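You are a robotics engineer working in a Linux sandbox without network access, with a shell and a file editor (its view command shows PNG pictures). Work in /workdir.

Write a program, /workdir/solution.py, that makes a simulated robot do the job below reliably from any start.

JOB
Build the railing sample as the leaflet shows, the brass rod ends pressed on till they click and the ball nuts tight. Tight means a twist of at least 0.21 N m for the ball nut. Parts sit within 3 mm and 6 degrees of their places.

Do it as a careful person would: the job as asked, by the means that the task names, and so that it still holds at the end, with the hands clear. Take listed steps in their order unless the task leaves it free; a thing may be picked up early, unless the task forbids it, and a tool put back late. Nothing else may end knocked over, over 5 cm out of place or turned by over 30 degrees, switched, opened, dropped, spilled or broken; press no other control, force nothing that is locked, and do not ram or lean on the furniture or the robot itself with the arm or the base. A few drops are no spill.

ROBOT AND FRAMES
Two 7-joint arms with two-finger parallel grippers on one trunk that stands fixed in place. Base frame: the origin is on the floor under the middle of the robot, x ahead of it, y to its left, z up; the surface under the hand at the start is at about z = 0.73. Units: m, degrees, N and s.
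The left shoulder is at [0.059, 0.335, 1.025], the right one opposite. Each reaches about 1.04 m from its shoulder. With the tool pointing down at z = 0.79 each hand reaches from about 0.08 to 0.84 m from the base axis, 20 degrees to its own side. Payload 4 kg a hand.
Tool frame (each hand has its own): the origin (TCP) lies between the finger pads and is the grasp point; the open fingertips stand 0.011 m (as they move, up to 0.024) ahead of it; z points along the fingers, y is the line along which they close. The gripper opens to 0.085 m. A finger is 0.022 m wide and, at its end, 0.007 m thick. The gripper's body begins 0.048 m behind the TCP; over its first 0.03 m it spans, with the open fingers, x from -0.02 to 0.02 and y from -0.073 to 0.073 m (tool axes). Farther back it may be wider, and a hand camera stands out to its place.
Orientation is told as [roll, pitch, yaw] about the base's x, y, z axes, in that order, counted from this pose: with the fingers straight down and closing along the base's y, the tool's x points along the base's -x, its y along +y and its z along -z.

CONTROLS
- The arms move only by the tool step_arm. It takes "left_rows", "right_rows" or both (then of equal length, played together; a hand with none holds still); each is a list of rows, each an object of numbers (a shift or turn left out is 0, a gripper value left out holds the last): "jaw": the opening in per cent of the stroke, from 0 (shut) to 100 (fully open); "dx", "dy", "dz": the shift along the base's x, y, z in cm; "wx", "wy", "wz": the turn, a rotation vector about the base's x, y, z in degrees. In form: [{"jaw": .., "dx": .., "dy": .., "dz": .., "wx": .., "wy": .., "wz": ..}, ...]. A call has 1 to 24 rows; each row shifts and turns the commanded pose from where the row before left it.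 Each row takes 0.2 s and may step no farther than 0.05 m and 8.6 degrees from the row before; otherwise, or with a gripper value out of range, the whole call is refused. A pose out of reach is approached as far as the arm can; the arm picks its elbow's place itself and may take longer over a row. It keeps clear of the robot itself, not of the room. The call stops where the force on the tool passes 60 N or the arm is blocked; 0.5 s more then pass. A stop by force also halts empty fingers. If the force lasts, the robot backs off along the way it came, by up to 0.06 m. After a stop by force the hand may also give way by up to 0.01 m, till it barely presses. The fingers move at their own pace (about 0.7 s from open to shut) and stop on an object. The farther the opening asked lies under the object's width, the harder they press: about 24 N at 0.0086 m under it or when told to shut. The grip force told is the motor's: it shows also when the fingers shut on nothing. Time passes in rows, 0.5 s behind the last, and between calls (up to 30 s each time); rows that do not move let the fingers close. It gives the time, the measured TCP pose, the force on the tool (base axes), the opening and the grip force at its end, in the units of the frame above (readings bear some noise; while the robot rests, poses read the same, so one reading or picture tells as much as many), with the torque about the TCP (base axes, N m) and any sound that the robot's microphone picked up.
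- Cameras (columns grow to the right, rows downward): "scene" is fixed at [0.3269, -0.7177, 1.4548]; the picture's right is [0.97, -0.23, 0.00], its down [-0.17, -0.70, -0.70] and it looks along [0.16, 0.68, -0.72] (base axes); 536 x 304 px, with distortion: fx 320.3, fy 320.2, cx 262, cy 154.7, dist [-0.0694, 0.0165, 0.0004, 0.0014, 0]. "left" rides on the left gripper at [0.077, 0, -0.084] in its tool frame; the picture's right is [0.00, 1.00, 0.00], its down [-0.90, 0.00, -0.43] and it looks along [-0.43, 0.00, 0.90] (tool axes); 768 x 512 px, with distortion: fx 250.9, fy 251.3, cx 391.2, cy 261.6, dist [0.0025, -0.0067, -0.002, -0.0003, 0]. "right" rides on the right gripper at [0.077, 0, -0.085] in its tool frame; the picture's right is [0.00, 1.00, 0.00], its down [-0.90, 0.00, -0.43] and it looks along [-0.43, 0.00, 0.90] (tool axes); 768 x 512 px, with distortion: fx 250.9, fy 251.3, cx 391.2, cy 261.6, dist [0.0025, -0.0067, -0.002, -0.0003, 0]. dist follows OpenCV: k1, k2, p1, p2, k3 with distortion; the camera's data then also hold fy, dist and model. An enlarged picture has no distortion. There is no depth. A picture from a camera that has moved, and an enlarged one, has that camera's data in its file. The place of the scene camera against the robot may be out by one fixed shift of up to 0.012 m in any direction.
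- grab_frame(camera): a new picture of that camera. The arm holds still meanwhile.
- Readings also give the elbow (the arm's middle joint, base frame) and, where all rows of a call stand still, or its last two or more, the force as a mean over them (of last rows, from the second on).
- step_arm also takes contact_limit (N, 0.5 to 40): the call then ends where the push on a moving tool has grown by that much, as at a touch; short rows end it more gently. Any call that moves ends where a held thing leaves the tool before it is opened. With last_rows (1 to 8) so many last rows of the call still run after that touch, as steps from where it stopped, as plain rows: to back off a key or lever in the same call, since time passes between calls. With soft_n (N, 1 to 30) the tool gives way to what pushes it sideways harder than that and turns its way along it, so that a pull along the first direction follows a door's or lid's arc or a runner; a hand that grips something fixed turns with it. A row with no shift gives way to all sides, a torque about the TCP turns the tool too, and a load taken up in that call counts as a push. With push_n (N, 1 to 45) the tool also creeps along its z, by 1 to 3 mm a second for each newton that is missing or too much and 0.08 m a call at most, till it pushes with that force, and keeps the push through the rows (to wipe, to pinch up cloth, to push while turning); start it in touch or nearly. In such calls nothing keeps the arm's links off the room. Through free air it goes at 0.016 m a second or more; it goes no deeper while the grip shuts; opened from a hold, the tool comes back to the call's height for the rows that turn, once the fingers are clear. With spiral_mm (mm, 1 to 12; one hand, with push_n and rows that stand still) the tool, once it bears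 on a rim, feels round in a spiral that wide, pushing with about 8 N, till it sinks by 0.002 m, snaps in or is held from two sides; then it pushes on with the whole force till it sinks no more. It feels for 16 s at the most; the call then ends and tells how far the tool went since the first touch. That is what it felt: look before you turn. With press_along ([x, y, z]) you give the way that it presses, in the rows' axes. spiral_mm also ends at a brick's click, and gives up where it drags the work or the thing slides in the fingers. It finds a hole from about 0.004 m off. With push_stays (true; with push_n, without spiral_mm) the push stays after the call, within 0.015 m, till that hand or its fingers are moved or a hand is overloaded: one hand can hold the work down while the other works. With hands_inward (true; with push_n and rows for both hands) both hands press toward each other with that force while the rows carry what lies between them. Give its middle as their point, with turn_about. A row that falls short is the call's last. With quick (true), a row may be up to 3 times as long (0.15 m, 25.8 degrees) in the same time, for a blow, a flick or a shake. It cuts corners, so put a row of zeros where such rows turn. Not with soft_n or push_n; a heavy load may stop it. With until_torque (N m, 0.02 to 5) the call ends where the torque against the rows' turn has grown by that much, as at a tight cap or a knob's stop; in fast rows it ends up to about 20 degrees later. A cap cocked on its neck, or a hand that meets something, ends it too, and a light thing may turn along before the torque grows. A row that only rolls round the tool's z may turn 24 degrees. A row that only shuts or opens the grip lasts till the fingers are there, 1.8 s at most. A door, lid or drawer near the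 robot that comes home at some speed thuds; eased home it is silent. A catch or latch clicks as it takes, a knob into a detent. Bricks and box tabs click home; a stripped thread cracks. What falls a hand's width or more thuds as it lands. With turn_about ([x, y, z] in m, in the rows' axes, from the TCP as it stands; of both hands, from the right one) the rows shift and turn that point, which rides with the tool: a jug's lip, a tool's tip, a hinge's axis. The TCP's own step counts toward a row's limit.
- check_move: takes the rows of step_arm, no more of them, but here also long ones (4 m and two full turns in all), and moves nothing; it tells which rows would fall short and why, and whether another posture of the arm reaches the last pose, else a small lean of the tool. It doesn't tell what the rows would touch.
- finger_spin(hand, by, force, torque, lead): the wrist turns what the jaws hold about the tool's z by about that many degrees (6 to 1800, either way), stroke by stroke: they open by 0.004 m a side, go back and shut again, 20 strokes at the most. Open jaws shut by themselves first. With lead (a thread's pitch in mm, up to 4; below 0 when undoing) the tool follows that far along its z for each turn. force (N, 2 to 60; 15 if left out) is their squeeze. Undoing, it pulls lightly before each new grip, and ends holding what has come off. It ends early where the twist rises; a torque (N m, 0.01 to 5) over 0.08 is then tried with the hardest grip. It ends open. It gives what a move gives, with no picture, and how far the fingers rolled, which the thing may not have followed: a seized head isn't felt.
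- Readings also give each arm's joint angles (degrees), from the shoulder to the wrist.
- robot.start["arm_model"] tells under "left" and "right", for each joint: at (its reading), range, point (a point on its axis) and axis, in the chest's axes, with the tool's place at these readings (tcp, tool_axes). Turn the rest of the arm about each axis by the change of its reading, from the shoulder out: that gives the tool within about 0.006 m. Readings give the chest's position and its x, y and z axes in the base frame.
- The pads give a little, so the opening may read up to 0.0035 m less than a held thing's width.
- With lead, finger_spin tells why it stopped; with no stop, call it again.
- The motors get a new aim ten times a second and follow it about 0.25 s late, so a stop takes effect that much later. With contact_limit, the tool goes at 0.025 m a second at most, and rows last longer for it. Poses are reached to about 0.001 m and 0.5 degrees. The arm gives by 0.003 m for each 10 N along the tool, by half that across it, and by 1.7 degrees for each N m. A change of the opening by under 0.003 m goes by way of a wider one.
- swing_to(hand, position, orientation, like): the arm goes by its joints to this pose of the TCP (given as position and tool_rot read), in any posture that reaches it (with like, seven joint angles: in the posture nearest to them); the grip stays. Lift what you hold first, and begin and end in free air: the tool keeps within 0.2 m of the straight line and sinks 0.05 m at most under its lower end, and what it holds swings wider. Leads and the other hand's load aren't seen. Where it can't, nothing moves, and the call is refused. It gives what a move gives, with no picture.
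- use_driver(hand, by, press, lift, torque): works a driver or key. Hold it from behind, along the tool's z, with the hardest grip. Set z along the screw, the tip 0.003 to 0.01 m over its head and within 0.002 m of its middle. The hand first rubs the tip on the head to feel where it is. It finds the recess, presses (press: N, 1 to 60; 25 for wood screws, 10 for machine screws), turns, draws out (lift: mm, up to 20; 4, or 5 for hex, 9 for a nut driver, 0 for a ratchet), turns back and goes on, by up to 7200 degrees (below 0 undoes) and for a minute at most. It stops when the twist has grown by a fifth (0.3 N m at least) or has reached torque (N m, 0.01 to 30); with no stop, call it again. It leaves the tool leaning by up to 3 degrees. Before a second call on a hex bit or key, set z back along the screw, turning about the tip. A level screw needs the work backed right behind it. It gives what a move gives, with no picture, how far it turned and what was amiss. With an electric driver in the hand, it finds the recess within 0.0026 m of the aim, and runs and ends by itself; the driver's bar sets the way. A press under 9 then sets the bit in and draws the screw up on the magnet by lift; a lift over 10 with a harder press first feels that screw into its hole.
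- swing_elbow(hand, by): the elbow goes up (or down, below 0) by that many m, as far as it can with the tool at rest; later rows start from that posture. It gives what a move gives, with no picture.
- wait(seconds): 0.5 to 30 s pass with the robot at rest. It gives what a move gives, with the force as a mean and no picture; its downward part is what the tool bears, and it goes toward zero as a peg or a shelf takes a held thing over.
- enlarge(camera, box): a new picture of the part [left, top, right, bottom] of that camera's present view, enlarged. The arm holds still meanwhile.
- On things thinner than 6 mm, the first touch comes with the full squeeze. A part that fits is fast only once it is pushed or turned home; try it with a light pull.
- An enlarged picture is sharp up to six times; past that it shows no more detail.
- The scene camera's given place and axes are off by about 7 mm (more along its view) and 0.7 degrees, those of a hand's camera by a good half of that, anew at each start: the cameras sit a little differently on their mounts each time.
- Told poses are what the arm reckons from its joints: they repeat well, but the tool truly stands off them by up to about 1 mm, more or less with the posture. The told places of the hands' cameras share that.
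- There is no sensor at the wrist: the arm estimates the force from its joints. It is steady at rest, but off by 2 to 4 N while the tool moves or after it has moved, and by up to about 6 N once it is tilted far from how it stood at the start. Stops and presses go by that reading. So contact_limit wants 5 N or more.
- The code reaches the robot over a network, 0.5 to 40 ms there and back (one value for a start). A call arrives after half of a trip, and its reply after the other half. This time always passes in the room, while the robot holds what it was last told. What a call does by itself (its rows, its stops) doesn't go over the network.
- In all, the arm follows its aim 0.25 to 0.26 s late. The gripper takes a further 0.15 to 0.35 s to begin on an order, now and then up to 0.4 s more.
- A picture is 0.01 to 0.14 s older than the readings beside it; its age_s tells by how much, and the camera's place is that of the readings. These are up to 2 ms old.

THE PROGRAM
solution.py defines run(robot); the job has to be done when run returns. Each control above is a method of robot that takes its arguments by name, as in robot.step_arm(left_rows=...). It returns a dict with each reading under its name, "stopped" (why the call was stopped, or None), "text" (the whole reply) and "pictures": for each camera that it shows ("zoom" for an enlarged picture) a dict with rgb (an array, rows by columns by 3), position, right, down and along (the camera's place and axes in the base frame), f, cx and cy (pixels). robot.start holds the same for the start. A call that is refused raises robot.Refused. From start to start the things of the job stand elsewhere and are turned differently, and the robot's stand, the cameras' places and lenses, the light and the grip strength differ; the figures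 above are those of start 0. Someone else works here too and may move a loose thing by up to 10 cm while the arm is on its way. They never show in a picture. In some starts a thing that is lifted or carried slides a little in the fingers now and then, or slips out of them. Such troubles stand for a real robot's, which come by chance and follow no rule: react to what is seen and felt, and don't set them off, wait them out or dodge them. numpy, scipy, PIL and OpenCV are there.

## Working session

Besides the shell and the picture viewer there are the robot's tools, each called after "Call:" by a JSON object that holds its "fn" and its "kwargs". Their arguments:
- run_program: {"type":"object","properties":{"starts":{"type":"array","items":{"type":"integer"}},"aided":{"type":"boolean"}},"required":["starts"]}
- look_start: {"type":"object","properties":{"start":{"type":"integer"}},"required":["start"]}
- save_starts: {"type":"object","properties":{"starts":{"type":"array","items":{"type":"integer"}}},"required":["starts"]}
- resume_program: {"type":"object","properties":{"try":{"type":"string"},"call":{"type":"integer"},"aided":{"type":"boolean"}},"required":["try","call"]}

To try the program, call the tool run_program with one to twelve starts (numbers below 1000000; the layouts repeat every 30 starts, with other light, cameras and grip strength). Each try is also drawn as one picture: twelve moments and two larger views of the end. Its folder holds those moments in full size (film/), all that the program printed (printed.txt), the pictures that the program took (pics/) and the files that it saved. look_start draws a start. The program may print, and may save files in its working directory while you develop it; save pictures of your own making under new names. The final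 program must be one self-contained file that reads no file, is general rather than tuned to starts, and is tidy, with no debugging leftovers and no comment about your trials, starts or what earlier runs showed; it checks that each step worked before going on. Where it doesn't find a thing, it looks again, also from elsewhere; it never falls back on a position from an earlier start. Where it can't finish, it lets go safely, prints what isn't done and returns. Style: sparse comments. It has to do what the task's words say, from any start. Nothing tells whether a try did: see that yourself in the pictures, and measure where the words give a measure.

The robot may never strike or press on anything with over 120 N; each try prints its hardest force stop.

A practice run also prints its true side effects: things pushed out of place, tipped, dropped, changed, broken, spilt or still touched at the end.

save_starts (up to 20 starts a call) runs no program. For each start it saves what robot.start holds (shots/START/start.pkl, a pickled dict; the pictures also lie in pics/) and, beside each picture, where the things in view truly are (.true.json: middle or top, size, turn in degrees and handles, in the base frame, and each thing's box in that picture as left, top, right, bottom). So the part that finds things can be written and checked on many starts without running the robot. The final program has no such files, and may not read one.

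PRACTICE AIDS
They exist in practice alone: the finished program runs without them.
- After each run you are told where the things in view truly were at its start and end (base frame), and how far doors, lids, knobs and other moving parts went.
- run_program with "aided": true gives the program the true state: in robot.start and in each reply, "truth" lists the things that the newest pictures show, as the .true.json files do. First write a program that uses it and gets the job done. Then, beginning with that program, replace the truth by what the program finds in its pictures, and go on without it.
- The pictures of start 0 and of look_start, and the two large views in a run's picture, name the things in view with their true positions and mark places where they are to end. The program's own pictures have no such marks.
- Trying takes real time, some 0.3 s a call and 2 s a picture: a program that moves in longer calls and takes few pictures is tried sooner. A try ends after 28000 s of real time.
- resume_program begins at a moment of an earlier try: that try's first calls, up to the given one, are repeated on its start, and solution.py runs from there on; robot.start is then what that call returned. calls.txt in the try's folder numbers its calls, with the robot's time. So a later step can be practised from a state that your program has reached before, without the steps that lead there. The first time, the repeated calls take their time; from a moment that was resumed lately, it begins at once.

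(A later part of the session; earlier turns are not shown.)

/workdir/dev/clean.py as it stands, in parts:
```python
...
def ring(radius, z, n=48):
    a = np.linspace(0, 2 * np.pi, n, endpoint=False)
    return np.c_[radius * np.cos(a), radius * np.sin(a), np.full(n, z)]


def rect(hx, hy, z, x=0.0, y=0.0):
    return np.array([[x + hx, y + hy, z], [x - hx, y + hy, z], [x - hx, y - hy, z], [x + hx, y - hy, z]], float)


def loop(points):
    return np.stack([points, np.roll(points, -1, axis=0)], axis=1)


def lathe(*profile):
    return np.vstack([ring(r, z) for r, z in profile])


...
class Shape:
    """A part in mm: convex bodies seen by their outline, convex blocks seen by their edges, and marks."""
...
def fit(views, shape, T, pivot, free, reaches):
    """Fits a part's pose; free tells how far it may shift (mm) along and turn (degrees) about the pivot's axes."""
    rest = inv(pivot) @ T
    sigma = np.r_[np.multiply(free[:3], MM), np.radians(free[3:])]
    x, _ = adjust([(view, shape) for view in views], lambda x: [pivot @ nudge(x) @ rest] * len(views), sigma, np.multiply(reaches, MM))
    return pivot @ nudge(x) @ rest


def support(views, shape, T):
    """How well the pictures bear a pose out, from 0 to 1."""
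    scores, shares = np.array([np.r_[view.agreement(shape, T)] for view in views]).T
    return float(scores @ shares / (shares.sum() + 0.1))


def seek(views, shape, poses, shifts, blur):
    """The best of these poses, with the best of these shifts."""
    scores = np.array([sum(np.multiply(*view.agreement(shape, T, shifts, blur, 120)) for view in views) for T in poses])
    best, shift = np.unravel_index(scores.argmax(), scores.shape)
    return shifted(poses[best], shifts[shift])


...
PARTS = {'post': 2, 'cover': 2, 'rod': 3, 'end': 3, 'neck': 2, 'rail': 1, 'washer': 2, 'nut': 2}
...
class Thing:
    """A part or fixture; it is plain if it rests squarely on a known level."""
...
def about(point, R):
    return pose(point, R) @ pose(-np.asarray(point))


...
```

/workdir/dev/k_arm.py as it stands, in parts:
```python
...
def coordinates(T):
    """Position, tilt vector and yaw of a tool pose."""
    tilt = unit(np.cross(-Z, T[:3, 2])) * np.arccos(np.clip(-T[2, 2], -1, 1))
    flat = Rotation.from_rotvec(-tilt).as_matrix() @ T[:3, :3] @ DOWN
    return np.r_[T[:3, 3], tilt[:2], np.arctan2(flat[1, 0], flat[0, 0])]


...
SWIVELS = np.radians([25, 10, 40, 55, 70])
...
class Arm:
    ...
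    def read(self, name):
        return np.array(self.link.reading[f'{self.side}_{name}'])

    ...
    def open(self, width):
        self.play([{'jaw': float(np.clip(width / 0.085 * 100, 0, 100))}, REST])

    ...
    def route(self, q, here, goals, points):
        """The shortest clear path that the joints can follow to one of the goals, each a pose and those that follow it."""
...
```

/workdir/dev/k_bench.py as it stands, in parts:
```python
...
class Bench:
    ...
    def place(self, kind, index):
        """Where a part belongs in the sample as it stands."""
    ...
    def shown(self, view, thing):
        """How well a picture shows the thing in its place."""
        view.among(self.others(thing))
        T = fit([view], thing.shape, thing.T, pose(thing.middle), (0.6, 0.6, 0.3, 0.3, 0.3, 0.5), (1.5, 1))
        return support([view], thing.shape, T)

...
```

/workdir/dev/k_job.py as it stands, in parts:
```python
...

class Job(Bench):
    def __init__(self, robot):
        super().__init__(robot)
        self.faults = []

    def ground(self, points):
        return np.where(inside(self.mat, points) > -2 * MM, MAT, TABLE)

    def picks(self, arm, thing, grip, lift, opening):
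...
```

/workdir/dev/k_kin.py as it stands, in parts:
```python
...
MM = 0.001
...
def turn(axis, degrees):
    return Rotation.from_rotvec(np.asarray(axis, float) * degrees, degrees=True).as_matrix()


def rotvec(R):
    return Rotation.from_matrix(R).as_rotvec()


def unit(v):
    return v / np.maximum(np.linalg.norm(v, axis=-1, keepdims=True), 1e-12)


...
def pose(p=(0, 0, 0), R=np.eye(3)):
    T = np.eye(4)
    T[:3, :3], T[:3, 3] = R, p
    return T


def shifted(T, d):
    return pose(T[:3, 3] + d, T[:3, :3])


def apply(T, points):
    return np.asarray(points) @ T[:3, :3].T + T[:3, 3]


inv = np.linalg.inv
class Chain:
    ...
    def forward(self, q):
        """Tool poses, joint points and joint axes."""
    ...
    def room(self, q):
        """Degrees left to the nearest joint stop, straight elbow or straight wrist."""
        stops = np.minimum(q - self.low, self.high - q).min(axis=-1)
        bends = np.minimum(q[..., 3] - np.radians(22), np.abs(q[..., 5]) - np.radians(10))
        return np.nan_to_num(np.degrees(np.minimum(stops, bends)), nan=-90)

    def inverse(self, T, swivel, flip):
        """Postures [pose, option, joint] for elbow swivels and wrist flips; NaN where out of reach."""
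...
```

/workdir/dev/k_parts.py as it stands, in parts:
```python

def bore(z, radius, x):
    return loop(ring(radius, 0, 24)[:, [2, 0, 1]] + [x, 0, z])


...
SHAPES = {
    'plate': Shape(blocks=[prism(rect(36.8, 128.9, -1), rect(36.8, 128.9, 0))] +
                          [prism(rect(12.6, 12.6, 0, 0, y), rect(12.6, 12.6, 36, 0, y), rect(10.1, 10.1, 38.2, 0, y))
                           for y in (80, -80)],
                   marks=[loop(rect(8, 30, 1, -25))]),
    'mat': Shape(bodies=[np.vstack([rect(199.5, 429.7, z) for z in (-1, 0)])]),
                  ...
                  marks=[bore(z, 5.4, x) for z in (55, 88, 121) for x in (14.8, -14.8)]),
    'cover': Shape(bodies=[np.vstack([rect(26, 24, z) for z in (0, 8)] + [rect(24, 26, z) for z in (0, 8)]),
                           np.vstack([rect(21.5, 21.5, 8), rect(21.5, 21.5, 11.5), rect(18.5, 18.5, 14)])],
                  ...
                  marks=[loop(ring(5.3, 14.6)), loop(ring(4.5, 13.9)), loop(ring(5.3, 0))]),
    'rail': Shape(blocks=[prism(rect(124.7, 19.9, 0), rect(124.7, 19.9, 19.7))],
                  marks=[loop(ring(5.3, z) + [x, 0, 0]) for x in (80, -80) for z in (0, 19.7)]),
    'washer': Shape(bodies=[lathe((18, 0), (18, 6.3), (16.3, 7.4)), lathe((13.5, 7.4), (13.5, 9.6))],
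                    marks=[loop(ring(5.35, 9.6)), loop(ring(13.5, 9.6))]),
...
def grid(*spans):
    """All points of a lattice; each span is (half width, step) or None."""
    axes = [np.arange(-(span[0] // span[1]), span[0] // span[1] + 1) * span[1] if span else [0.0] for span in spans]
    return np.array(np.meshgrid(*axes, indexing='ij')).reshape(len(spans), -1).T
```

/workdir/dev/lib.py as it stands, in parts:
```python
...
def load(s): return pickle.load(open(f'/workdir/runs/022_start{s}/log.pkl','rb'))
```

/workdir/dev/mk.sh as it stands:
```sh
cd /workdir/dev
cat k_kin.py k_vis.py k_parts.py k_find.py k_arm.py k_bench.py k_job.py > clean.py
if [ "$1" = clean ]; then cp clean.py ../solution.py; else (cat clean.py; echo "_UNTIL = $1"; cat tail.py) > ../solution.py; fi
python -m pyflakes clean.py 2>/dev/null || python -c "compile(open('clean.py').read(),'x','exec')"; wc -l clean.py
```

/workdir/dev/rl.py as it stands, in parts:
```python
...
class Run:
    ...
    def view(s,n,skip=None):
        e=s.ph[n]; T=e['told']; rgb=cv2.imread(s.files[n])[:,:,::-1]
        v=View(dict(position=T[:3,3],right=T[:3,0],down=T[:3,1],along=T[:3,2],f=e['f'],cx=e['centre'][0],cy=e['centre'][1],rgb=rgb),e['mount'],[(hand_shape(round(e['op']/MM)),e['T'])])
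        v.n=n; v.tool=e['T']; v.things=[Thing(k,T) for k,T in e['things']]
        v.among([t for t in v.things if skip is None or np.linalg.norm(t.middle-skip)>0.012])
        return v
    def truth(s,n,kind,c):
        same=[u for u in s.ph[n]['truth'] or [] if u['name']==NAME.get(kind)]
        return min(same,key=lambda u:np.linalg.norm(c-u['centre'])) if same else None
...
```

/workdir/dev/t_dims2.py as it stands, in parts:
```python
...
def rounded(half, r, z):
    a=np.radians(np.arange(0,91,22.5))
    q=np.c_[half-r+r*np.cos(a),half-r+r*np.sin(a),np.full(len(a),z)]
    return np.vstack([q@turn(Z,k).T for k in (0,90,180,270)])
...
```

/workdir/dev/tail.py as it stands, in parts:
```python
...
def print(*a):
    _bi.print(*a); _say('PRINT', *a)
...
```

```bash
cd /workdir/dev; cp -r /workdir/dev /workdir/dev_v1; python - <<'E'
s=open('k_parts.py').read()
a=s.index("    'cover': Shape("); b=s.index("    'rail': Shape(")
s=s[:a]+'''    'cover': Shape(bodies=[np.vstack([rounded(26, 3.4, 0), rounded(26, 3.4, 8.9), rounded(24.6, 2.4, 10.3)]),
                           np.vstack([rounded(21.5, 3.2, 10.3), rounded(21.5, 3.2, 13), rounded(20.5, 2.2, 14)])],
                   marks=[loop(rect(15.5, 15.5, 14))] * 2),
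    'rod': Shape(bodies=[lathe((8.8, 0), (8.8, -2.7), (6.8, -4.5), (2.5, -5.4)), lathe((4.95, 0), (4.95, 189.2), (3.7, 190)),
                         lathe((3, 190), (3, 198.7), (2.3, 199.5))]),
    'end': Shape(bodies=[lathe((8.2, 0), (9.85, 1.5), (9.85, 15.2), (9.3, 17.3), (8.1, 19.1), (6.3, 20.4), (3.5, 21.2))]),
    'neck': Shape(bodies=[lathe((11.8, 0), (12.55, 1.9), (12.9, 3.2), (12.9, 10.8), (12.55, 12.1), (11.8, 14))],
                  marks=[loop(ring(radius, z)) for radius in (5.35, 11.8) for z in (0, 14)]),
'''+s[b:]
a=s.index("    'washer': Shape("); b=s.index("}\nSLOTS")
s=s[:a]+'''    'washer': Shape(bodies=[lathe((18.05, 0), (18.05, 5.6), (17, 6.8), (13.5, 8.8))],
                    marks=[loop(ring(5.4, 8.8)), loop(ring(13.5, 8.8)), loop(ring(5.4, 0))]),
    'nut': Shape(bodies=[lathe(*[(17 * np.sin(a), 25.1 + 17 * np.cos(a)) for a in np.linspace(0.05, 2.6, 14)]),
                         lathe((10.6, 0), (10.6, 9))]),
'''+s[b:]
s=s.replace('''def bore(z, radius, x):''','''def rounded(half, radius, z):
    corner = ring(radius, z, 16)[:5] + [half - radius, half - radius, 0]
    return np.vstack([corner @ turn(Z, angle).T for angle in (0, 90, 180, 270)])


def bore(z, radius, x):''')
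open('k_parts.py','w').write(s)
E
cat > t_rg3.py <<'E'
exec(open('/workdir/dev/rl.py').read())
exec(open('/workdir/dev/x_rg.py').read())
rng=np.random.default_rng(1)
res={}
for name in sys.argv[1:]:
    R=Run(name); last=-5
    for e in R.log:
        if e[0]!='regrip': continue
        _,(n,),kind,grip,tool,r=e
        first=n!=last+1; last=n
        if not first or (name,n) in (('023_start0',107),): continue
        R.ph[n]['op']+=0.002
        v=R.view(n); S=SHAPES[kind]; th=Thing(kind,tool@grip); th.grip=grip
        key={'rod':[0,0,.19],'cover':[0,0,0]}.get(kind,[0,0,0])
        t0=time.time(); g=regrip(v,tool,th); dt=time.time()-t0; T=tool@g
        c=apply(T,S.middle); u=R.truth(n,kind,c)
        line=f"{name[-6:]} {n} {kind} {dt:.1f}s moved {((apply(T,key)-apply(th.T,key))/MM).round(1)} turn {np.degrees(rotvec((g@inv(grip))[:3,:3]))[1]:.1f} err {((c-u['centre'])/MM).round(1)} {INFO}"
        out=[]
        for k in range(3):
            drop,sw=rng.uniform(1,5)*MM,rng.uniform(-7,7)
            pads=apply(tool,0.012*Z)
            P=about(pads,turn(tool[:3,1],-sw))@shifted(T,drop*Z+rng.normal(0,.5*MM,3)*(1-abs(tool[:3,1])))
            th.grip=inv(tool)@P; U=tool@regrip(v,tool,th)
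            d=apply(U,key)-apply(T,key); ax=T[:3,2]; d=d-ax*(d@ax)
            out.append(f"{np.linalg.norm(d)/MM:.1f}/{np.degrees(np.linalg.norm(rotvec((U@inv(T))[:3,:3]))):.0f}({sw:.0f})")
        print(line,'|',*out)
E
cat > x_rg.py <<'E'
INFO=''
def regrip(view, tool, thing):
    """The pose of a held part in the tool's frame, as a picture shows it; it can only sink and swivel between the pads."""
    global INFO
    shape, T, pads = thing.shape, tool @ thing.grip, tool @ pose(0.012 * Z)
    long = shape.radius > 0.05
    down = unit(np.cross(np.cross(tool[:3, 1], -Z), tool[:3, 1]))
    steady = fit([view], shape, T, pads, (0.5, 0.3, 0.5, 0.1, 0.4, 0.1), (1.6, 1.2, 0.9, 0.6))
    poses = [about(pads[:3, 3], turn(tool[:3, 1], angle)) @ T for angle in np.arange(-9, 9.1, 0.3 if long else 1)]
    shifts = (grid((5, 0.4), (1.3, 0.4)) + [3.5, 0]) @ [down, np.cross(down, tool[:3, 1])] * MM
    slid = fit([view], shape, seek([view], shape, poses, shifts, 0.4 * MM), pads, (0.5, 0.3, 0.5, 0.1, 1, 0.1), (1.2, 0.9, 0.6))
    a, b = support([view], shape, steady), support([view], shape, slid)
    INFO=f'{a:.2f} {b:.2f}'
    return inv(tool) @ (slid if b > a + 0.1 else steady)
E
(python t_rg3.py 023_start1 023_start9 > /tmp/a.txt & python t_rg3.py 023_start3 023_start0 > /tmp/b.txt; wait); cat /tmp/a.txt /tmp/b.txt | sort -k3,3 -s
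```

```text
start1 32 cover 0.1s moved [ 0.2  0.2 -2.3] turn 4.1 err [ 0.7 -0.2  0.1] 0.30 0.83 | 1.0/8(2) 1.8/8(0) 1.1/8(1)
start1 50 cover 0.2s moved [0.4 0.  0.6] turn -0.1 err [-0.2  0.7  0. ] 0.76 0.76 | 0.2/0(4) 1.3/10(-4) 1.4/2(5)
start1 63 cover 0.2s moved [ 0.2 -0.1  0.4] turn 0.0 err [0.8 0.4 0.8] 0.74 0.75 | 0.3/0(2) 0.2/0(2) 0.0/0(6)
start9 30 cover 0.1s moved [-0.1 -0.2  0.3] turn 0.0 err [-0.6 -1.   0.8] 0.64 0.63 | 0.2/0(7) 0.1/0(1) 1.5/0(2)
start9 39 cover 0.1s moved [-0.5 -0.  -0.5] turn -0.2 err [-0.  -0.1  0. ] 0.71 0.71 | 0.4/0(-5) 0.3/0(2) 0.1/0(1)
start9 43 cover 0.1s moved [-0.   0.6  0.2] turn 0.0 err [ 0.9 -0.   0.4] 0.72 0.71 | 0.4/0(3) 0.6/2(2) 0.3/0(-0)
start3 39 cover 0.2s moved [-0.4 -0.   0.1] turn 0.1 err [-0.4 -0.1  0.1] 0.82 0.75 | 0.0/0(4) 0.2/0(-4) 0.6/0(5)
start3 43 cover 0.2s moved [-0.1 -0.3  0.1] turn -0.3 err [-0.3 -0.6  0.6] 0.97 0.95 | 0.4/0(2) 0.8/1(2) 0.2/0(6)
start0 32 cover 0.1s moved [-0.5 -0.3 -0.6] turn -0.7 err [-2.  -0.6  0.7] 0.49 0.52 | 3.9/11(-7) 2.0/1(4) 2.1/0(-1)
start0 37 cover 0.1s moved [-0.1  0.3 -0.1] turn 0.0 err [ 0.3  0.3 -0.6] 0.82 0.82 | 0.4/0(1) 0.7/0(3) 1.3/0(-6)
start1 80 end 0.2s moved [ 0.4  0.5 -0.2] turn 0.0 err [-0.5  1.2  0.6] 1.00 0.96 | 2.1/3(3) 2.3/4(-4) 0.8/7(7)
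start1 84 end 0.2s moved [ 0.5  0.6 -0.6] turn -0.1 err [  0.4 -33.5  33.9] 0.90 0.96 | 0.5/3(6) 0.6/8(-4) 0.6/4(4)
start1 88 end 0.2s moved [ 0.4  0.5 -0.6] turn 0.0 err [0.3 1.1 1.3] 0.82 0.90 | 0.1/6(-3) 0.2/4(5) 0.3/6(0)
start3 60 end 0.2s moved [ 0.7 -0.3 -0.3] turn 0.0 err [ 0.6 -0.2 -0.3] 0.80 0.74 | 1.4/2(3) 0.9/3(-4) 1.3/1(7)
start3 68 end 0.2s moved [ 0.8 -0.   0. ] turn 0.0 err [ 1.   0.5 -0.2] 0.86 0.79 | 0.2/6(6) 2.3/4(-4) 0.3/4(4)
start1 93 neck 0.1s moved [ 0.1  0.5 -0. ] turn -0.1 err [-0.2  0.1  0.2] 0.89 0.89 | 0.5/0(7) 0.9/1(-2) 0.2/0(-3)
start1 97 neck 0.2s moved [ 0.4 -0.2  0.4] turn -0.0 err [ 1.2 -0.2 -0. ] 0.73 0.74 | 0.6/1(-7) 0.6/1(4) 0.6/1(-1)
start1 115 nut 0.2s moved [-0.2 -0.   0.8] turn -0.2 err [-0.  -0.1  0.5] 0.74 0.74 | 0.2/1(-3) 0.1/1(1) 0.8/1(-2)
start1 125 nut 0.2s moved [0.  0.  0.1] turn -0.2 err [1.1 0.1 0.7] 0.60 0.61 | 0.4/1(-1) 0.6/2(-6) 0.3/0(-5)
start1 21 post 0.3s moved [0.3 0.5 0.1] turn -0.1 err [-0.8  0.9  0.4] 0.54 0.58 | 10.9/6(6) 8.0/5(5) 0.8/1(1)
start1 25 post 0.2s moved [ 0.5  0.  -0.1] turn -0.1 err [-0.2  0.8 -0.4] 0.62 0.62 | 0.1/0(-5) 0.2/0(-3) 0.5/0(1)
start9 21 post 0.2s moved [ 0.1 -0.3 -0.3] turn -0.1 err [ 0.4 -0.4 -0. ] 0.46 0.42 | 2.2/1(6) 0.1/0(-6) 0.1/0(4)
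start9 26 post 0.2s moved [-0.4 -0.3  0.1] turn -0.1 err [-0.8 -0.7  0. ] 0.56 0.56 | 0.0/0(-7) 0.2/0(-2) 0.1/1(1)
start3 22 post 0.3s moved [ 0.4 -0.6  0.1] turn -0.0 err [ 0.3  0.3 -0.4] 0.65 0.64 | 0.1/0(6) 0.1/0(5) 0.1/0(1)
start3 31 post 0.2s moved [ 0.4 -0.1 -0.2] turn -0.1 err [-0.2 -0.5  0.1] 0.57 0.58 | 0.3/1(-5) 0.4/0(-3) 0.5/0(1)
start3 34 post 0.4s moved [ 0.3  0.3 -0.1] turn -0.2 err [ 0.3  0.1 -0.3] 0.53 0.53 | 0.1/0(2) 0.1/0(0) 0.2/0(1)
start0 21 post 0.3s moved [-0.4 -0.8  0.2] turn -0.1 err [-0.4  0.4  0.4] 0.41 0.40 | 0.6/0(-3) 0.8/1(5) 0.5/0(0)
start0 28 post 0.3s moved [ 0.  -1.5 -0.6] turn 0.2 err [ 0.4  0.5 -0.3] 0.52 0.56 | 0.1/0(7) 0.1/0(-2) 0.2/0(-3)
start1 101 rail 0.2s moved [ 0.8 -0.2  0.1] turn 0.0 err [ 1.3  0.4 -0.2] 0.72 0.47 | 0.3/1(1) 0.7/3(3) 0.1/0(-6)
start1 67 rod 0.5s moved [-0.9 -0.1  0.4] turn -0.1 err [-0.6  0.4  1.1] 0.49 0.45 | 0.1/0(6) 0.4/0(4) 0.2/0(-5)
start1 71 rod 0.4s moved [-0.2 -0.2  0.6] turn -0.1 err [-0.   0.2  0.5] 0.52 0.54 | 0.3/0(-1) 0.5/0(2) 0.2/0(5)
start1 75 rod 0.4s moved [0.4 0.1 0.2] turn -0.1 err [0.5 0.2 0.2] 0.51 0.52 | 0.1/0(-4) 6.9/3(-3) 0.5/0(-1)
start3 47 rod 0.5s moved [0.2 0.1 0.2] turn -0.1 err [ 0.1  0.4 -0. ] 0.64 0.66 | 0.2/0(6) 0.1/0(4) 0.1/0(-5)
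start3 51 rod 0.5s moved [ 0.  -0.2  0.3] turn -0.1 err [-0.1  0.1  0.3] 0.61 0.62 | 0.3/0(-1) 0.2/0(2) 0.2/0(5)
start3 55 rod 0.5s moved [0.3 0.4 0.2] turn -0.1 err [0.1 0.4 0.5] 0.64 0.64 | 0.2/0(-4) 0.2/0(-3) 0.4/0(-1)
start0 41 rod 0.3s moved [-0.3  0.1  0.4] turn -0.1 err [-0.9  1.  -0.2] 0.49 0.52 | 0.3/0(2) 0.3/0(-5) 0.3/0(3)
start0 45 rod 0.3s moved [-0.1  0.3 -0.1] turn -0.1 err [-0.   0.5  0.1] 0.53 0.58 | 0.5/0(-4) 0.5/1(4) 0.3/0(-5)
start0 57 rod 0.3s moved [-0.3 -0.2 -0.6] turn 0.2 err [-0.8  0.7  0.3] 0.54 0.57 | 3.3/2(-3) 0.4/0(1) 0.4/0(-2)
start1 105 washer 0.1s moved [ 0.5  0.3 -0. ] turn -0.0 err [ 0.3  0.9 -0.3] 0.60 0.60 | 0.1/0(2) 0.0/0(-5) 0.1/0(3)
start1 109 washer 0.1s moved [ 0.4 -0.4  0. ] turn -0.2 err [ 1.2  0.5 -0.1] 0.64 0.64 | 1.2/4(-4) 0.1/0(4) 0.3/0(-5)
```

```bash
cd /workdir; awk '$1>=1058 && $1<=1200' runs/023_start1/log.txt | cut -c1-150; cat > dev/t_shown.py <<'E'
exec(open('/workdir/dev/rl.py').read())
class B(Bench):
    def __init__(s): s.fixtures=[];s.loose=[];s.built={}
order=[(k,i) for k,c in PARTS.items() for i in range(c)]
res={}
for name in sys.argv[1:]:
    R=Run(name)
    gs=[e for e in R.log if e[0]=='gauge']
    for e in gs:
        n=e[1][0]; v=R.view(n); b=B(); b.plate=Thing('plate',e[3]); b.fixtures=[b.plate]
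        tr=R.ph[n]['truth']
        first=True
        for kind,i in order:
            T=b.place(kind,i); th=Thing(kind,T); u=R.truth(n,kind,th.middle)
            there=u is not None and np.linalg.norm(th.middle-u['centre'])<0.006
            if kind=='end' and i==1 and not there and any(k=='end' and np.linalg.norm(U[:3,3]-T[:3,3])<.005 for k,U in R.ph[n]['things']): there=True
            if there: b.built[kind,i]=th; last=(kind,i)
            else:
                res.setdefault((kind,0),[]).append(round(b.shown(v,th),2)); break
        if b.built: res.setdefault((last[0],1),[]).append(round(b.shown(v,b.built[last]),2))
for k in sorted(res): print(k,sorted(res[k]))
E
python dev/t_shown.py 023_start1 023_start3 023_start9 023_start0
```

```text
  1058 c550 p111   gauge left 110 moved [ 0.1 -0.2] yaw 0.10 sup 0.80 top [ 0.  -0.3] top [-0.2  0.4]
  1058 c550 p111   shown washer 110 0.61 err [-0.  -0.2  1.1] tilt 0/0
  1058 c550 p111 INSTALL nut 0 cpu 97
  1058 c550 p111   plan left nut  [663.  -56.1 763.6] None
  1058 c550 p111   plan right nut  [663.  -56.1 763.6] None
  1058 c550 p111   plan left nut  [695.1  26.9 763.5] (11, 0, 12, 50)
  1058 c550 p111   plan right nut  [695.1  26.9 763.5] None
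  1061 c552 p112   weigh nut [111] 0.57 moved [0.6 0.4 0. ] err [0.7 0.3 0.5] tilt 0/0
  1061 c552 p112   plan left nut  [695.7  27.3 763.5] (11, 0, 11, 50)
  1065 c555 p113   weigh nut [112] 0.67 moved [ 0.2 -0.3 -0. ] err [ 0.8 -0.   0.5] tilt 0/0
  1065 c555 p113   weigh nut [111, 112] 0.63 moved [ 0.1 -0.2  0. ] err [0.8 0.1 0.6] tilt 0/0
  1070 c559 p113   advance True gap 0.2 off [-0.3  0.2  0.2] F [-1.3  2.1  0.1] 
  1098 c563 p113   reply ['heard: thud']
  1098 c563 p113   UNWIND left
  1099 c564 p113   reply ['heard: thud, thud, thud', 'stopped in row 1 (left hand): the held thing left the tool; the commanded pose is now the measur
  1099 c564 p113 PRINT nut 1: the nut slipped out
  1102 c566 p113   plan left nut  [663.  -56.1 763.6] None
  1102 c566 p113   plan right nut  [663.  -56.1 763.6] None
  1102 c566 p113   plan left nut spare [663.  -56.1 763.6] (0, 25, 2, 50)
  1107 c568 p114   weigh nut [113] 0.77 moved [ 0.6  0.4 -0. ] err [0.6 0.3 0.5] tilt 0/0
  1107 c568 p114   plan left nut spare [663.6 -55.7 763.5] (0, 25, 2, 50)
  1110 c571 p115   weigh nut [114] 0.61 moved [-0.2  0.1 -0. ] err [0.5 0.4 0.5] tilt 0/0
  1110 c571 p115   weigh nut [113, 114] 0.72 moved [-0.1 -0.  -0.1] err [0.6 0.3 0.4] tilt 0/0
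  1116 c575 p115   advance True gap -0.6 off [ 0.3  0.3 -0.6] F [ 0.3  0.5 -0.4] 
  1127 c579 p116   regrip nut 115 shift [ 0.3 -0.1 -0. ] turn [ 0. -0. -0.] sup 0.69>0.70 err [0.1 0.1 0.1] tilt 0/0
  1133 c584 p116   advance True gap -0.4 off [-0.2 -0.8 -0.4] F [-1.8  0.1  1.2] stop
  1135 c586 p116   plan left nut  [373.7 -60.  763.5] (0, 0, 12, 50)
  1135 c586 p116   plan right nut  [373.7 -60.  763.5] None
  1146 c589 p117   gauge left 116 moved [-0.1  0.2] yaw 0.05 sup 0.80 top [-0.1 -0.2] top [-0.3  0.3]
  1149 c591 p118   weigh nut [117] 0.53 moved [ 1.1 -1.3 -0. ] err [ 0.8 -0.3  0.5] tilt 0/0
  1149 c591 p118   plan left nut  [374.8 -61.3 763.5] (0, 0, 12, 50)
  1152 c594 p119   weigh nut [118] 0.58 moved [-0.3 -0.2 -0. ] err [ 0.5 -0.5  0.5] tilt 0/0
  1152 c594 p119   weigh nut [117, 118] 0.57 moved [-0.2 -0.1 -0. ] err [ 0.6 -0.4  0.5] tilt 0/0
  1156 c596 p119   advance True gap 0.3 off [0.  1.  0.3] F [0.  0.4 0.7] 
  1162 c599 p119   reply ['heard: thud', 'stopped in row 11 (left hand): the held thing left the tool; the commanded pose is now the measured one']
  1162 c599 p119 PRINT nut 1: the nut slipped out
  1178 c608 p122   hunt nut [('nut', np.float64(0.67), 'err [1.2 0.3 0.5] tilt 0/0')]
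  1178 c608 p122   plan left nut  [429.2  21.3 763.5] (0, 0, 8, 50)
  1178 c608 p122   plan right nut  [429.2  21.3 763.5] None
  1183 c610 p123   gauge left 122 moved [-0.3  0.3] yaw 0.11 sup 0.80 top [ 0.1 -0.5] top [-0.2  0.4]
  1185 c612 p124   weigh nut [123] 0.54 moved [-0.2 -0.1 -0. ] err [1.  0.2 0.5] tilt 0/0
  1185 c612 p124   plan left nut  [429.   21.2 763.5] (0, 0, 8, 50)
  1189 c615 p125   weigh nut [124] 0.58 moved [-0.2 -0.  -0. ] err [0.9 0.1 0.5] tilt 0/0
  1189 c615 p125   weigh nut [123, 124] 0.58 moved [-0. -0. -0.] err [1.  0.2 0.5] tilt 0/0
  1194 c619 p125   advance True gap 0.2 off [-0.4  0.3  0.2] F [-0.8  1.   0. ] 
('cover', 0) [0.06, 0.07, 0.07, 0.07, 0.07, 0.08, 0.08, 0.08, 0.09, 0.09, 0.11, 0.12, 0.13, 0.14]
('cover', 1) [0.43, 0.51, 0.51, 0.52, 0.53, 0.56, 0.56, 0.6, 0.63]
('end', 0) [-0.05, -0.05, -0.04, -0.03, -0.02, -0.02, 0.05]
('end', 1) [0.72, 0.73, 0.74, 0.75]
('neck', 0) [-0.02, 0.02, 0.05]
('neck', 1) [0.64, 0.68]
('nut', 0) [-0.1, -0.07, -0.0, 0.02]
('nut', 1) [0.35]
('post', 0) [0.02, 0.04, 0.04, 0.04, 0.06, 0.06, 0.06, 0.08]
('post', 1) [0.42, 0.51, 0.52, 0.54, 0.54, 0.55, 0.55, 0.55, 0.55, 0.6, 0.61, 0.8]
('rail', 0) [0.19]
('rail', 1) [0.58]
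('rod', 0) [-0.09, -0.06, -0.03, 0.02, 0.02, 0.09, 0.3, 0.3, 0.31, 0.32, 0.32, 0.32, 0.33, 0.47, 0.49, 0.52, 0.55, 0.56]
('rod', 1) [0.5, 0.5, 0.5, 0.5, 0.53, 0.53, 0.53, 0.53, 0.54, 0.55, 0.57, 0.59, 0.62, 0.62, 0.66, 0.67, 0.68, 0.69, 0.72, 0.76]
('washer', 0) [0.05, 0.06]
('washer', 1) [0.52, 0.6, 0.62, 0.64]
```

```bash
cd /workdir/dev; cat mock.py; cat pm.sh; python - <<'E'
import pickle,glob
s=pickle.load(open(glob.glob('/workdir/shots/*/start.pkl')[0],'rb'))
print(s['arm_model']['left']['range'])
E
```

```text
"""Kinematic mock: tests planning on random layouts, with perfect vision."""
import sys, pickle, time, traceback
exec(open('/workdir/dev/clean.py').read())
np.set_printoptions(precision=3, suppress=True, linewidth=200)
START = pickle.load(open('/workdir/shots/0/start.pkl', 'rb'))
class Fake:
    class Refused(Exception): pass
    def __init__(s):
        s.start = START; s.chain = {h: Chain(START, h) for h in ('left', 'right')}
        s.q = {h: np.radians(START[h + '_joint angles']) for h in s.chain}; s.op = {h: .085 for h in s.chain}; s.t = 0; s.width = {h: 0 for h in s.chain}
        s.T = {h: pose(START[h + '_position'], Rotation.from_euler('xyz', START[h + '_tool_rot'], degrees=True).as_matrix() @ DOWN) for h in s.chain}; s.calls = s.pics = 0; s.tq = 0
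    def reply(s, stopped=None):
        r = dict(stopped=stopped, text='heard: snap', t=s.t); s.calls += 1
        for h in s.chain:
            r.update({h + '_position': s.T[h][:3, 3].copy(), h + '_tool_rot': Rotation.from_matrix(s.T[h][:3, :3] @ DOWN).as_euler('xyz', degrees=True), h + '_opening': s.op[h], h + '_joint angles': np.degrees(s.q[h]), h + '_wrist_torque': [0, 0, .4 * (s.op[h] < .04)]})
        return r
    def step_arm(s, left_rows=(), right_rows=(), **k):
        for h, rows in (('left', left_rows), ('right', right_rows)):
            assert len(rows) <= 24
            for r in rows:
                d = np.array([r.get(a, 0) for a in ('dx', 'dy', 'dz')]) / 100; w = np.array([r.get(a, 0) for a in ('wx', 'wy', 'wz')], float)
                assert np.linalg.norm(d) <= .05 and (np.linalg.norm(w) <= 8.6 or np.linalg.norm(w) < 24 and np.linalg.norm(np.cross(unit(w), s.T[h][:3, 2])) < .03), r
                if 'jaw' in r: s.op[h] = r['jaw'] * .00085 or s.width[h]; s.t += .4
                if not d.any() and not w.any(): continue
                T = pose(s.T[h][:3, 3] + d, Rotation.from_rotvec(w, degrees=True).as_matrix() @ s.T[h][:3, :3])
                q = s.chain[h].follow(s.q[h][None], T[None, None])[0, 0]
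                if np.minimum(q - s.chain[h].low, s.chain[h].high - q).min() < 0: print('   LIMIT', h, np.degrees(s.q[h]).round(), np.degrees(q).round(), [f.name for f in traceback.extract_stack()[-7:-3]]); return s.reply('blocked')
                s.q[h], s.T[h] = q, T
        s.t += .2 * max(len(left_rows), len(right_rows)) + .5
        return s.reply()
    def wait(s, seconds): s.t += seconds; return s.reply()
    def swing_to(s, hand, position, orientation, like):
        s.q[hand] = np.radians(like); s.T[hand] = pose(position, Rotation.from_euler('xyz', orientation, degrees=True).as_matrix() @ DOWN); s.t += 4; print('   swing', hand); return s.reply()
    def enlarge(s, camera, box):
        s.pics += 1; return dict(text='', pictures={'zoom': START['pictures'][camera]})
def weigh(views, kind, T, slant=0, close=False): return Thing(kind, T, .7)
def study(views, thing, mat): return Thing(thing.kind, thing.T, .7)
def regrip(view, tool, thing): return thing.grip
def locate(view, frame, T, reach): return T
def fit(views, shape, T, *a): return T
def support(*a): return .7
def layout(seed):
    g = np.random.default_rng(seed)
    P = pose([g.choice([.428, .478, .528, .578]), g.choice([-.09, -.04, .01, .06, .11]), PLATE]); mat = shifted(P, [-.015, 0, MAT - PLATE])
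    fix = [Thing('plate', P), Thing('leaflet', shifted(mat, [.27 + g.uniform(-.04, .04), g.uniform(-.05, .05), -.01]) @ pose(R=turn(Z, g.uniform(-12, 12)))), Thing('rack', shifted(P, [-.061, .288, -.012]))]
    fix += [Thing('block', shifted(P, [.11, y, -.012])) for y in (-.21, -.28)]
    loose = [Thing('rod', fix[2].T @ s) for s in SLOTS] + [Thing('washer', shifted(P, [-.045, y, -.004])) for y in (-.2, -.27)]
    for kind, n, xs, ys in (('rail', 1, (-.19, .12), (-.05, .2)), ('post', 2, (-.2, .2), (-.42, .03)), ('cover', 2, (-.17, .2), (0, .4)), ('nut', 2, (-.2, .21), (-.42, .03)), ('neck', 2, (-.2, .18), (-.42, .06)), ('end', 3, (-.2, .18), (-.42, .06))):
        while n:
            xy = P[:2, 3] + [g.uniform(*xs), g.uniform(*ys)]; tilt = 0
            if kind in ('post', 'nut', 'end', 'neck') and g.random() < .06: tilt = RESTS[kind][1][0]; xy = P[:2, 3] + ([g.uniform(-.15, .2), -g.uniform(.45, .58)] if g.random() < .6 else [g.uniform(.2, .3), -g.uniform(.25, .45)])
            yaw = g.uniform(0, 360) if kind != 'rail' else 90 + g.uniform(-20, 20)
            t = Thing(kind, resting(SHAPES[kind], turn(Z, yaw) @ turn(Y, tilt), xy, MAT)); e = inside(mat, t.cloud)
            if e.max() < 0: t.T = shifted(t.T, [0, 0, TABLE - MAT])
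            elif inside(mat, t.middle) < .005: continue
            if cKDTree(np.vstack([o.cloud[:, :2] for o in fix + loose])).query(t.cloud[:, :2])[0].min() > .02: loose.append(t); n -= 1
    return P, mat, fix, loose
def trial(seed):
    P, mat, fix, loose = layout(seed); robot = Fake(); t0 = time.process_time(); notes = []
    class J(Job):
        def explore(self):
            for arm in self.arms:
                self.use(arm); side = arm.chain.outward
                v = [self.look(arm, Thing('plate', P).box(.02), .38 if y % 180 == 0 else .34, [y]) for y in np.arange(0, 360, 90) * side]
                t = self.tiles(arm, P[:3, 3], (0.0, 0.17, 0.33, 0.5) if side > 0 else (0.05, 0.22, 0.39, 0.56))
                if not all(v) or len(t) < 4: notes.append(f'views {arm.side} {[bool(x) for x in v]} {len(t)}')
            self.plate, self.mat, self.fixtures, self.loose = fix[0], mat, fix, loose
        def pick(self, plan, views):
            robot.width[plan.arm.side] = WIDTHS[plan.thing.kind]; super().pick(plan, views)
            if plan.cost > 8: notes.append(f'{plan.thing.kind} cost {plan.cost:.0f}')
        def push_rod(self, i):
            robot.width['left'] = 0; return super().push_rod(i)
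        def set_down(self, arm, course):
            notes.append(f'restage {arm.held.kind} {(arm.held.middle - P[:3, 3]).round(2)} t{arm.held.T[2, 2]:.1f}'); super().set_down(arm, course)
        def hunt(self, kind): pass
        def restage(self, thing, taker):
            try: super().restage(thing, taker)
            except Setback:
                print('   stuck', thing.kind, (thing.middle - P[:3, 3]).round(3), f't{thing.T[2, 2]:.1f}', [(o.kind, round(cKDTree(o.cloud[:, :2]).query(thing.middle[:2])[0] / MM)) for o in self.others(thing) if cKDTree(o.cloud[:, :2]).query(thing.middle[:2])[0] < .09], [len(self.aside(thing, (a, taker))[0]) for a in self.arms]); raise
    globals()['Job0'], globals()['Job'] = Job, J
    try: run(robot)
    except Exception: traceback.print_exc()
    globals()['Job'] = Job0
    print(seed, P[:2, 3], f't {robot.t:.0f} calls {robot.calls} pics {robot.pics} cpu {time.process_time() - t0:.0f}', notes, flush=True)
if __name__ == '__main__':
    for s in sys.argv[1:]: trial(int(s))
export OMP_NUM_THREADS=1 OPENBLAS_NUM_THREADS=1
cd /workdir/dev; echo $@ | tr ' ' '\n' | timeout 570 xargs -P2 -I{} sh -c 'python mock.py {} > /tmp/m{}.txt 2>&1'
for s in $@; do grep -v "sample is built" /tmp/m$s.txt | awk '!seen[$0]++' | cut -c1-260; done
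[[-175.0, 175.0], [-126.0, 126.0], [-175.0, 175.0], [2.0, 145.0], [-175.0, 175.0], [-117.0, 117.0], [-175.0, 175.0]]
```

```bash
cd /workdir/dev; python - <<'E'
s=open('k_job.py').read()
a=s.index('def regrip('); b=s.index('class Job(')
s=s[:a]+'''def regrip(view, tool, thing):
    """The pose of a held part in the tool's frame, as a picture shows it; it can only sink and swivel between the pads."""
    shape, T, pads, hinge = thing.shape, tool @ thing.grip, tool @ pose(0.012 * Z), tool[:3, 1]
    steady = fit([view], shape, T, pads, (0.5, 0.3, 0.5, 0.1, 0.4, 0.1), (1.6, 1.2, 0.9, 0.6))
    angles = [0] if thing.kind == 'end' else np.arange(-9, 9.1, 0.3 if shape.radius > 0.05 else 1)
    aside = unit(np.cross(hinge, Z))
    shifts = (grid((5, 0.4), (1.3, 0.4)) + [3.5, 0]) @ [np.cross(hinge, aside), aside] * MM
    slid = seek([view], shape, [about(pads[:3, 3], turn(hinge, angle)) @ T for angle in angles], shifts, 0.4 * MM)
    slid = fit([view], shape, slid, pads, (0.5, 0.3, 0.5, 0.1, 1, 0.1), (1.2, 0.9, 0.6))
    return inv(tool) @ (slid if support([view], shape, slid) > support([view], shape, steady) + 0.1 else steady)


'''+s[b:]
open('k_job.py','w').write(s)
s=open('mock.py').read()
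s=s.replace("def trial(seed):","""_unwind = Arm.unwind
def unwind(self, goals, points):
    q = np.radians(self.read('joint angles')); T, pts, _ = self.chain.forward(q[None])
    ok = self.passes; self.passes = lambda *a: True; r = self.route(q, self.T, goals, points); self.passes = ok
    qs = self.chain.inverse(self.T[None], SWIVELS, np.ones(5))[0]
    print('   UNWIND', self.side, self.held and self.held.kind, [f.name for f in traceback.extract_stack()[-4:-2]], 'q', np.degrees(q).round(), 'from', coordinates(self.T)[:3].round(2), 'to', goals[0][0][:3, 3].round(2), len(goals), 'blocked' if r else 'joints',
          'elbow', [int(self.chain.room(k) > 3 and bool(self.route(k, self.T, goals, points))) for k in qs])
    return _unwind(self, goals, points)
Arm.unwind = unwind
def trial(seed):""")
open('mock.py','w').write(s)
E
python -c "
import numpy as np
Z=np.array([0,0,1.]);h=np.array([0,1.,0]);a=np.cross(h,Z);print(np.cross(h,a))"; sh mk.sh None; sh pm.sh 1 2 3 4 5 6 7 8 9 10 11 12
```

```text
[ 0.  0. -1.]
1618 clean.py
1 [0.478 0.01 ] t 782 calls 379 pics 88 cpu 35 []
   UNWIND right cover ['seat', 'carry'] q [  17.   70.  -23.   45.  -12.   40. -123.] from [0.75 0.14 0.83] to [0.57 0.04 1.  ] 1 blocked elbow [0, 0, 0, 0, 0]
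   swing right
2 [ 0.578 -0.04 ] t 834 calls 387 pics 87 cpu 47 []
   LIMIT right [ -14.   65.  -96.   69.   68.  104. -170.] [ -14.   64.  -95.   69.   67.  103. -176.] ['install', 'mount', 'screw', 'twist']
   UNWIND right None ['gauge', 'look'] q [ -13.   63.  -97.   65.   67.  107. -168.] from [ 0.58 -0.17  1.01] to [ 0.54 -0.09  1.08] 3 joints elbow [1, 1, 1, 1, 0]
   LIMIT right [  -9.   58.  -97.   54.   66.  113. -163.] [  -7.   55.  -97.   48.   66.  117. -160.] ['unwind', 'rise', 'shift', 'line']
   swing right
3 [ 0.578 -0.09 ] t 905 calls 466 pics 93 cpu 44 ['neck cost 26', 'restage neck [ 0.24 -0.37 -0.01] t0.0', 'restage nut [-0.12 -0.48 -0.01] t0.2']
4 [0.528 0.11 ] t 841 calls 391 pics 91 cpu 39 []
5 [0.528 0.11 ] t 852 calls 414 pics 92 cpu 42 ['restage nut [ 0.21 -0.42 -0.01] t0.2']
   UNWIND right None ['pick', 'pick'] q [-16.  64. -35.  44.  38.  71. 141.] from [ 0.77 -0.42  0.85] to [ 0.74 -0.41  0.8 ] 1 joints elbow [0, 0, 0, 0, 1]
   swing right
6 [0.478 0.01 ] t 801 calls 384 pics 90 cpu 39 []
   UNWIND left cover ['seat', 'carry'] q [ -4.  40.  -3. 116. 122.  23.  35.] from [0.63 0.44 0.83] to [ 0.57 -0.02  1.  ] 1 blocked elbow [1, 1, 1, 1, 1]
   swing left
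   UNWIND right None ['circle', 'look'] q [-119.  -52.  -96.   48.  -60.  102. -160.] from [0.55 0.04 1.08] to [ 0.76 -0.49  0.87] 3 joints elbow [1, 1, 1, 1, 1]
   swing right
7 [0.578 0.06 ] t 958 calls 436 pics 99 cpu 49 ['nut cost 9', 'restage nut [ 0.17 -0.56 -0.01] t0.2', 'restage nut [-0.16  0.08  0.  ] t0.2']
   UNWIND right rail ['seat', 'carry'] q [  3.  60. -72.  99.  62.  70. 166.] from [ 0.41 -0.03  0.83] to [ 0.53 -0.04  1.01] 2 blocked elbow [0, 1, 0, 0, 1]
   swing right
8 [ 0.528 -0.04 ] t 795 calls 382 pics 87 cpu 38 []
9 [0.478 0.11 ] t 866 calls 414 pics 96 cpu 48 ['restage nut [ 0.12 -0.52 -0.01] t0.2', 'restage nut [ 0.01 -0.17  0.01] t1.0']
10 [0.578 0.11 ] t 843 calls 404 pics 94 cpu 37 ['end cost 13', 'restage end [ 0.22 -0.34 -0.01] t0.0']
   UNWIND left cover ['seat', 'carry'] q [ 44.  69.  -7.  42.  30. 103.  34.] from [0.52 0.04 0.83] to [ 0.42 -0.17  1.  ] 1 blocked elbow [0, 0, 0, 0, 0]
   swing left
11 [ 0.428 -0.09 ] t 788 calls 387 pics 90 cpu 50 ['rod cost 9', 'neck cost 9', 'restage nut [-0.19 -0.29  0.01] t1.0']
   UNWIND right None ['pick', 'pick'] q [-18.  68. -65.  53.  66.  79. 121.] from [ 0.75 -0.34  0.86] to [ 0.72 -0.34  0.82] 1 joints elbow [0, 0, 0, 0, 1]
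   swing right
12 [ 0.528 -0.04 ] t 851 calls 404 pics 92 cpu 47 ['neck cost 26', 'restage neck [ 0.21 -0.29 -0.01] t-0.0']
```

```bash
cd /workdir/dev; cat > t_flip.py <<'E'
exec(open('/workdir/dev/rl.py').read())
res={}
for name in sys.argv[1:]:
    R=Run(name)
    for e in R.log:
        if e[0]=='weigh' and e[2] in ('cover','washer','end') and e[6]>.3:
            _,ns,kind,T,slant,U,sc=e; S=SHAPES[kind]
            vs=[R.view(n,apply(U,S.middle)) for n in ns]
            out=[]
            for V in (U,U@about(S.middle,turn(Y,180))):
                V=fit(vs,S,V,pose(apply(V,S.middle)),(2,2,.15,.1,.1,3),(2.5,1.5,1,.7)); out.append(support(vs,S,V))
            res.setdefault((kind,len(ns)),[]).append(f'{out[0]:.2f}/{out[1]:.2f}')
for k in res: print(k,*res[k])
E
sed -i 's/marks=\[loop(rect(15.5, 15.5, 14))\] \* 2)/marks=[loop(rect(15.5, 15.5, z)) for z in (0, 14, 14)])/' k_parts.py; python t_flip.py 023_start1 023_start3 023_start9 023_start0
```

```text
('cover', 1) 0.80/0.64 0.79/0.32 0.66/0.53 0.76/0.39 0.85/0.56 0.69/0.54 0.66/0.32 0.94/0.59 0.76/0.39 0.80/0.59 0.84/0.38 0.94/0.62 0.96/0.51 0.60/0.45 0.53/0.25 0.62/0.32 0.63/0.52 0.76/0.34 0.74/0.36 0.68/0.32 0.90/0.72 0.86/0.39
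('cover', 2) 0.77/0.47 0.75/0.47 0.70/0.44 0.86/0.53 0.85/0.50 0.99/0.59 0.60/0.34 0.72/0.42 0.52/0.27 0.92/0.55
('end', 1) 1.06/0.96 0.88/0.78 0.96/0.92 1.04/0.88 1.08/0.98 1.02/0.86 0.92/0.87 0.92/0.77 0.89/0.83 0.84/0.72
('end', 2) 1.04/0.71 1.05/0.86 1.10/0.85 0.96/0.77 0.90/0.66
('washer', 1) 0.68/0.52 0.75/0.51 0.76/0.55 0.77/0.50
('washer', 2) 0.75/0.53 0.80/0.55
('cover', 4) 0.73/0.49
```

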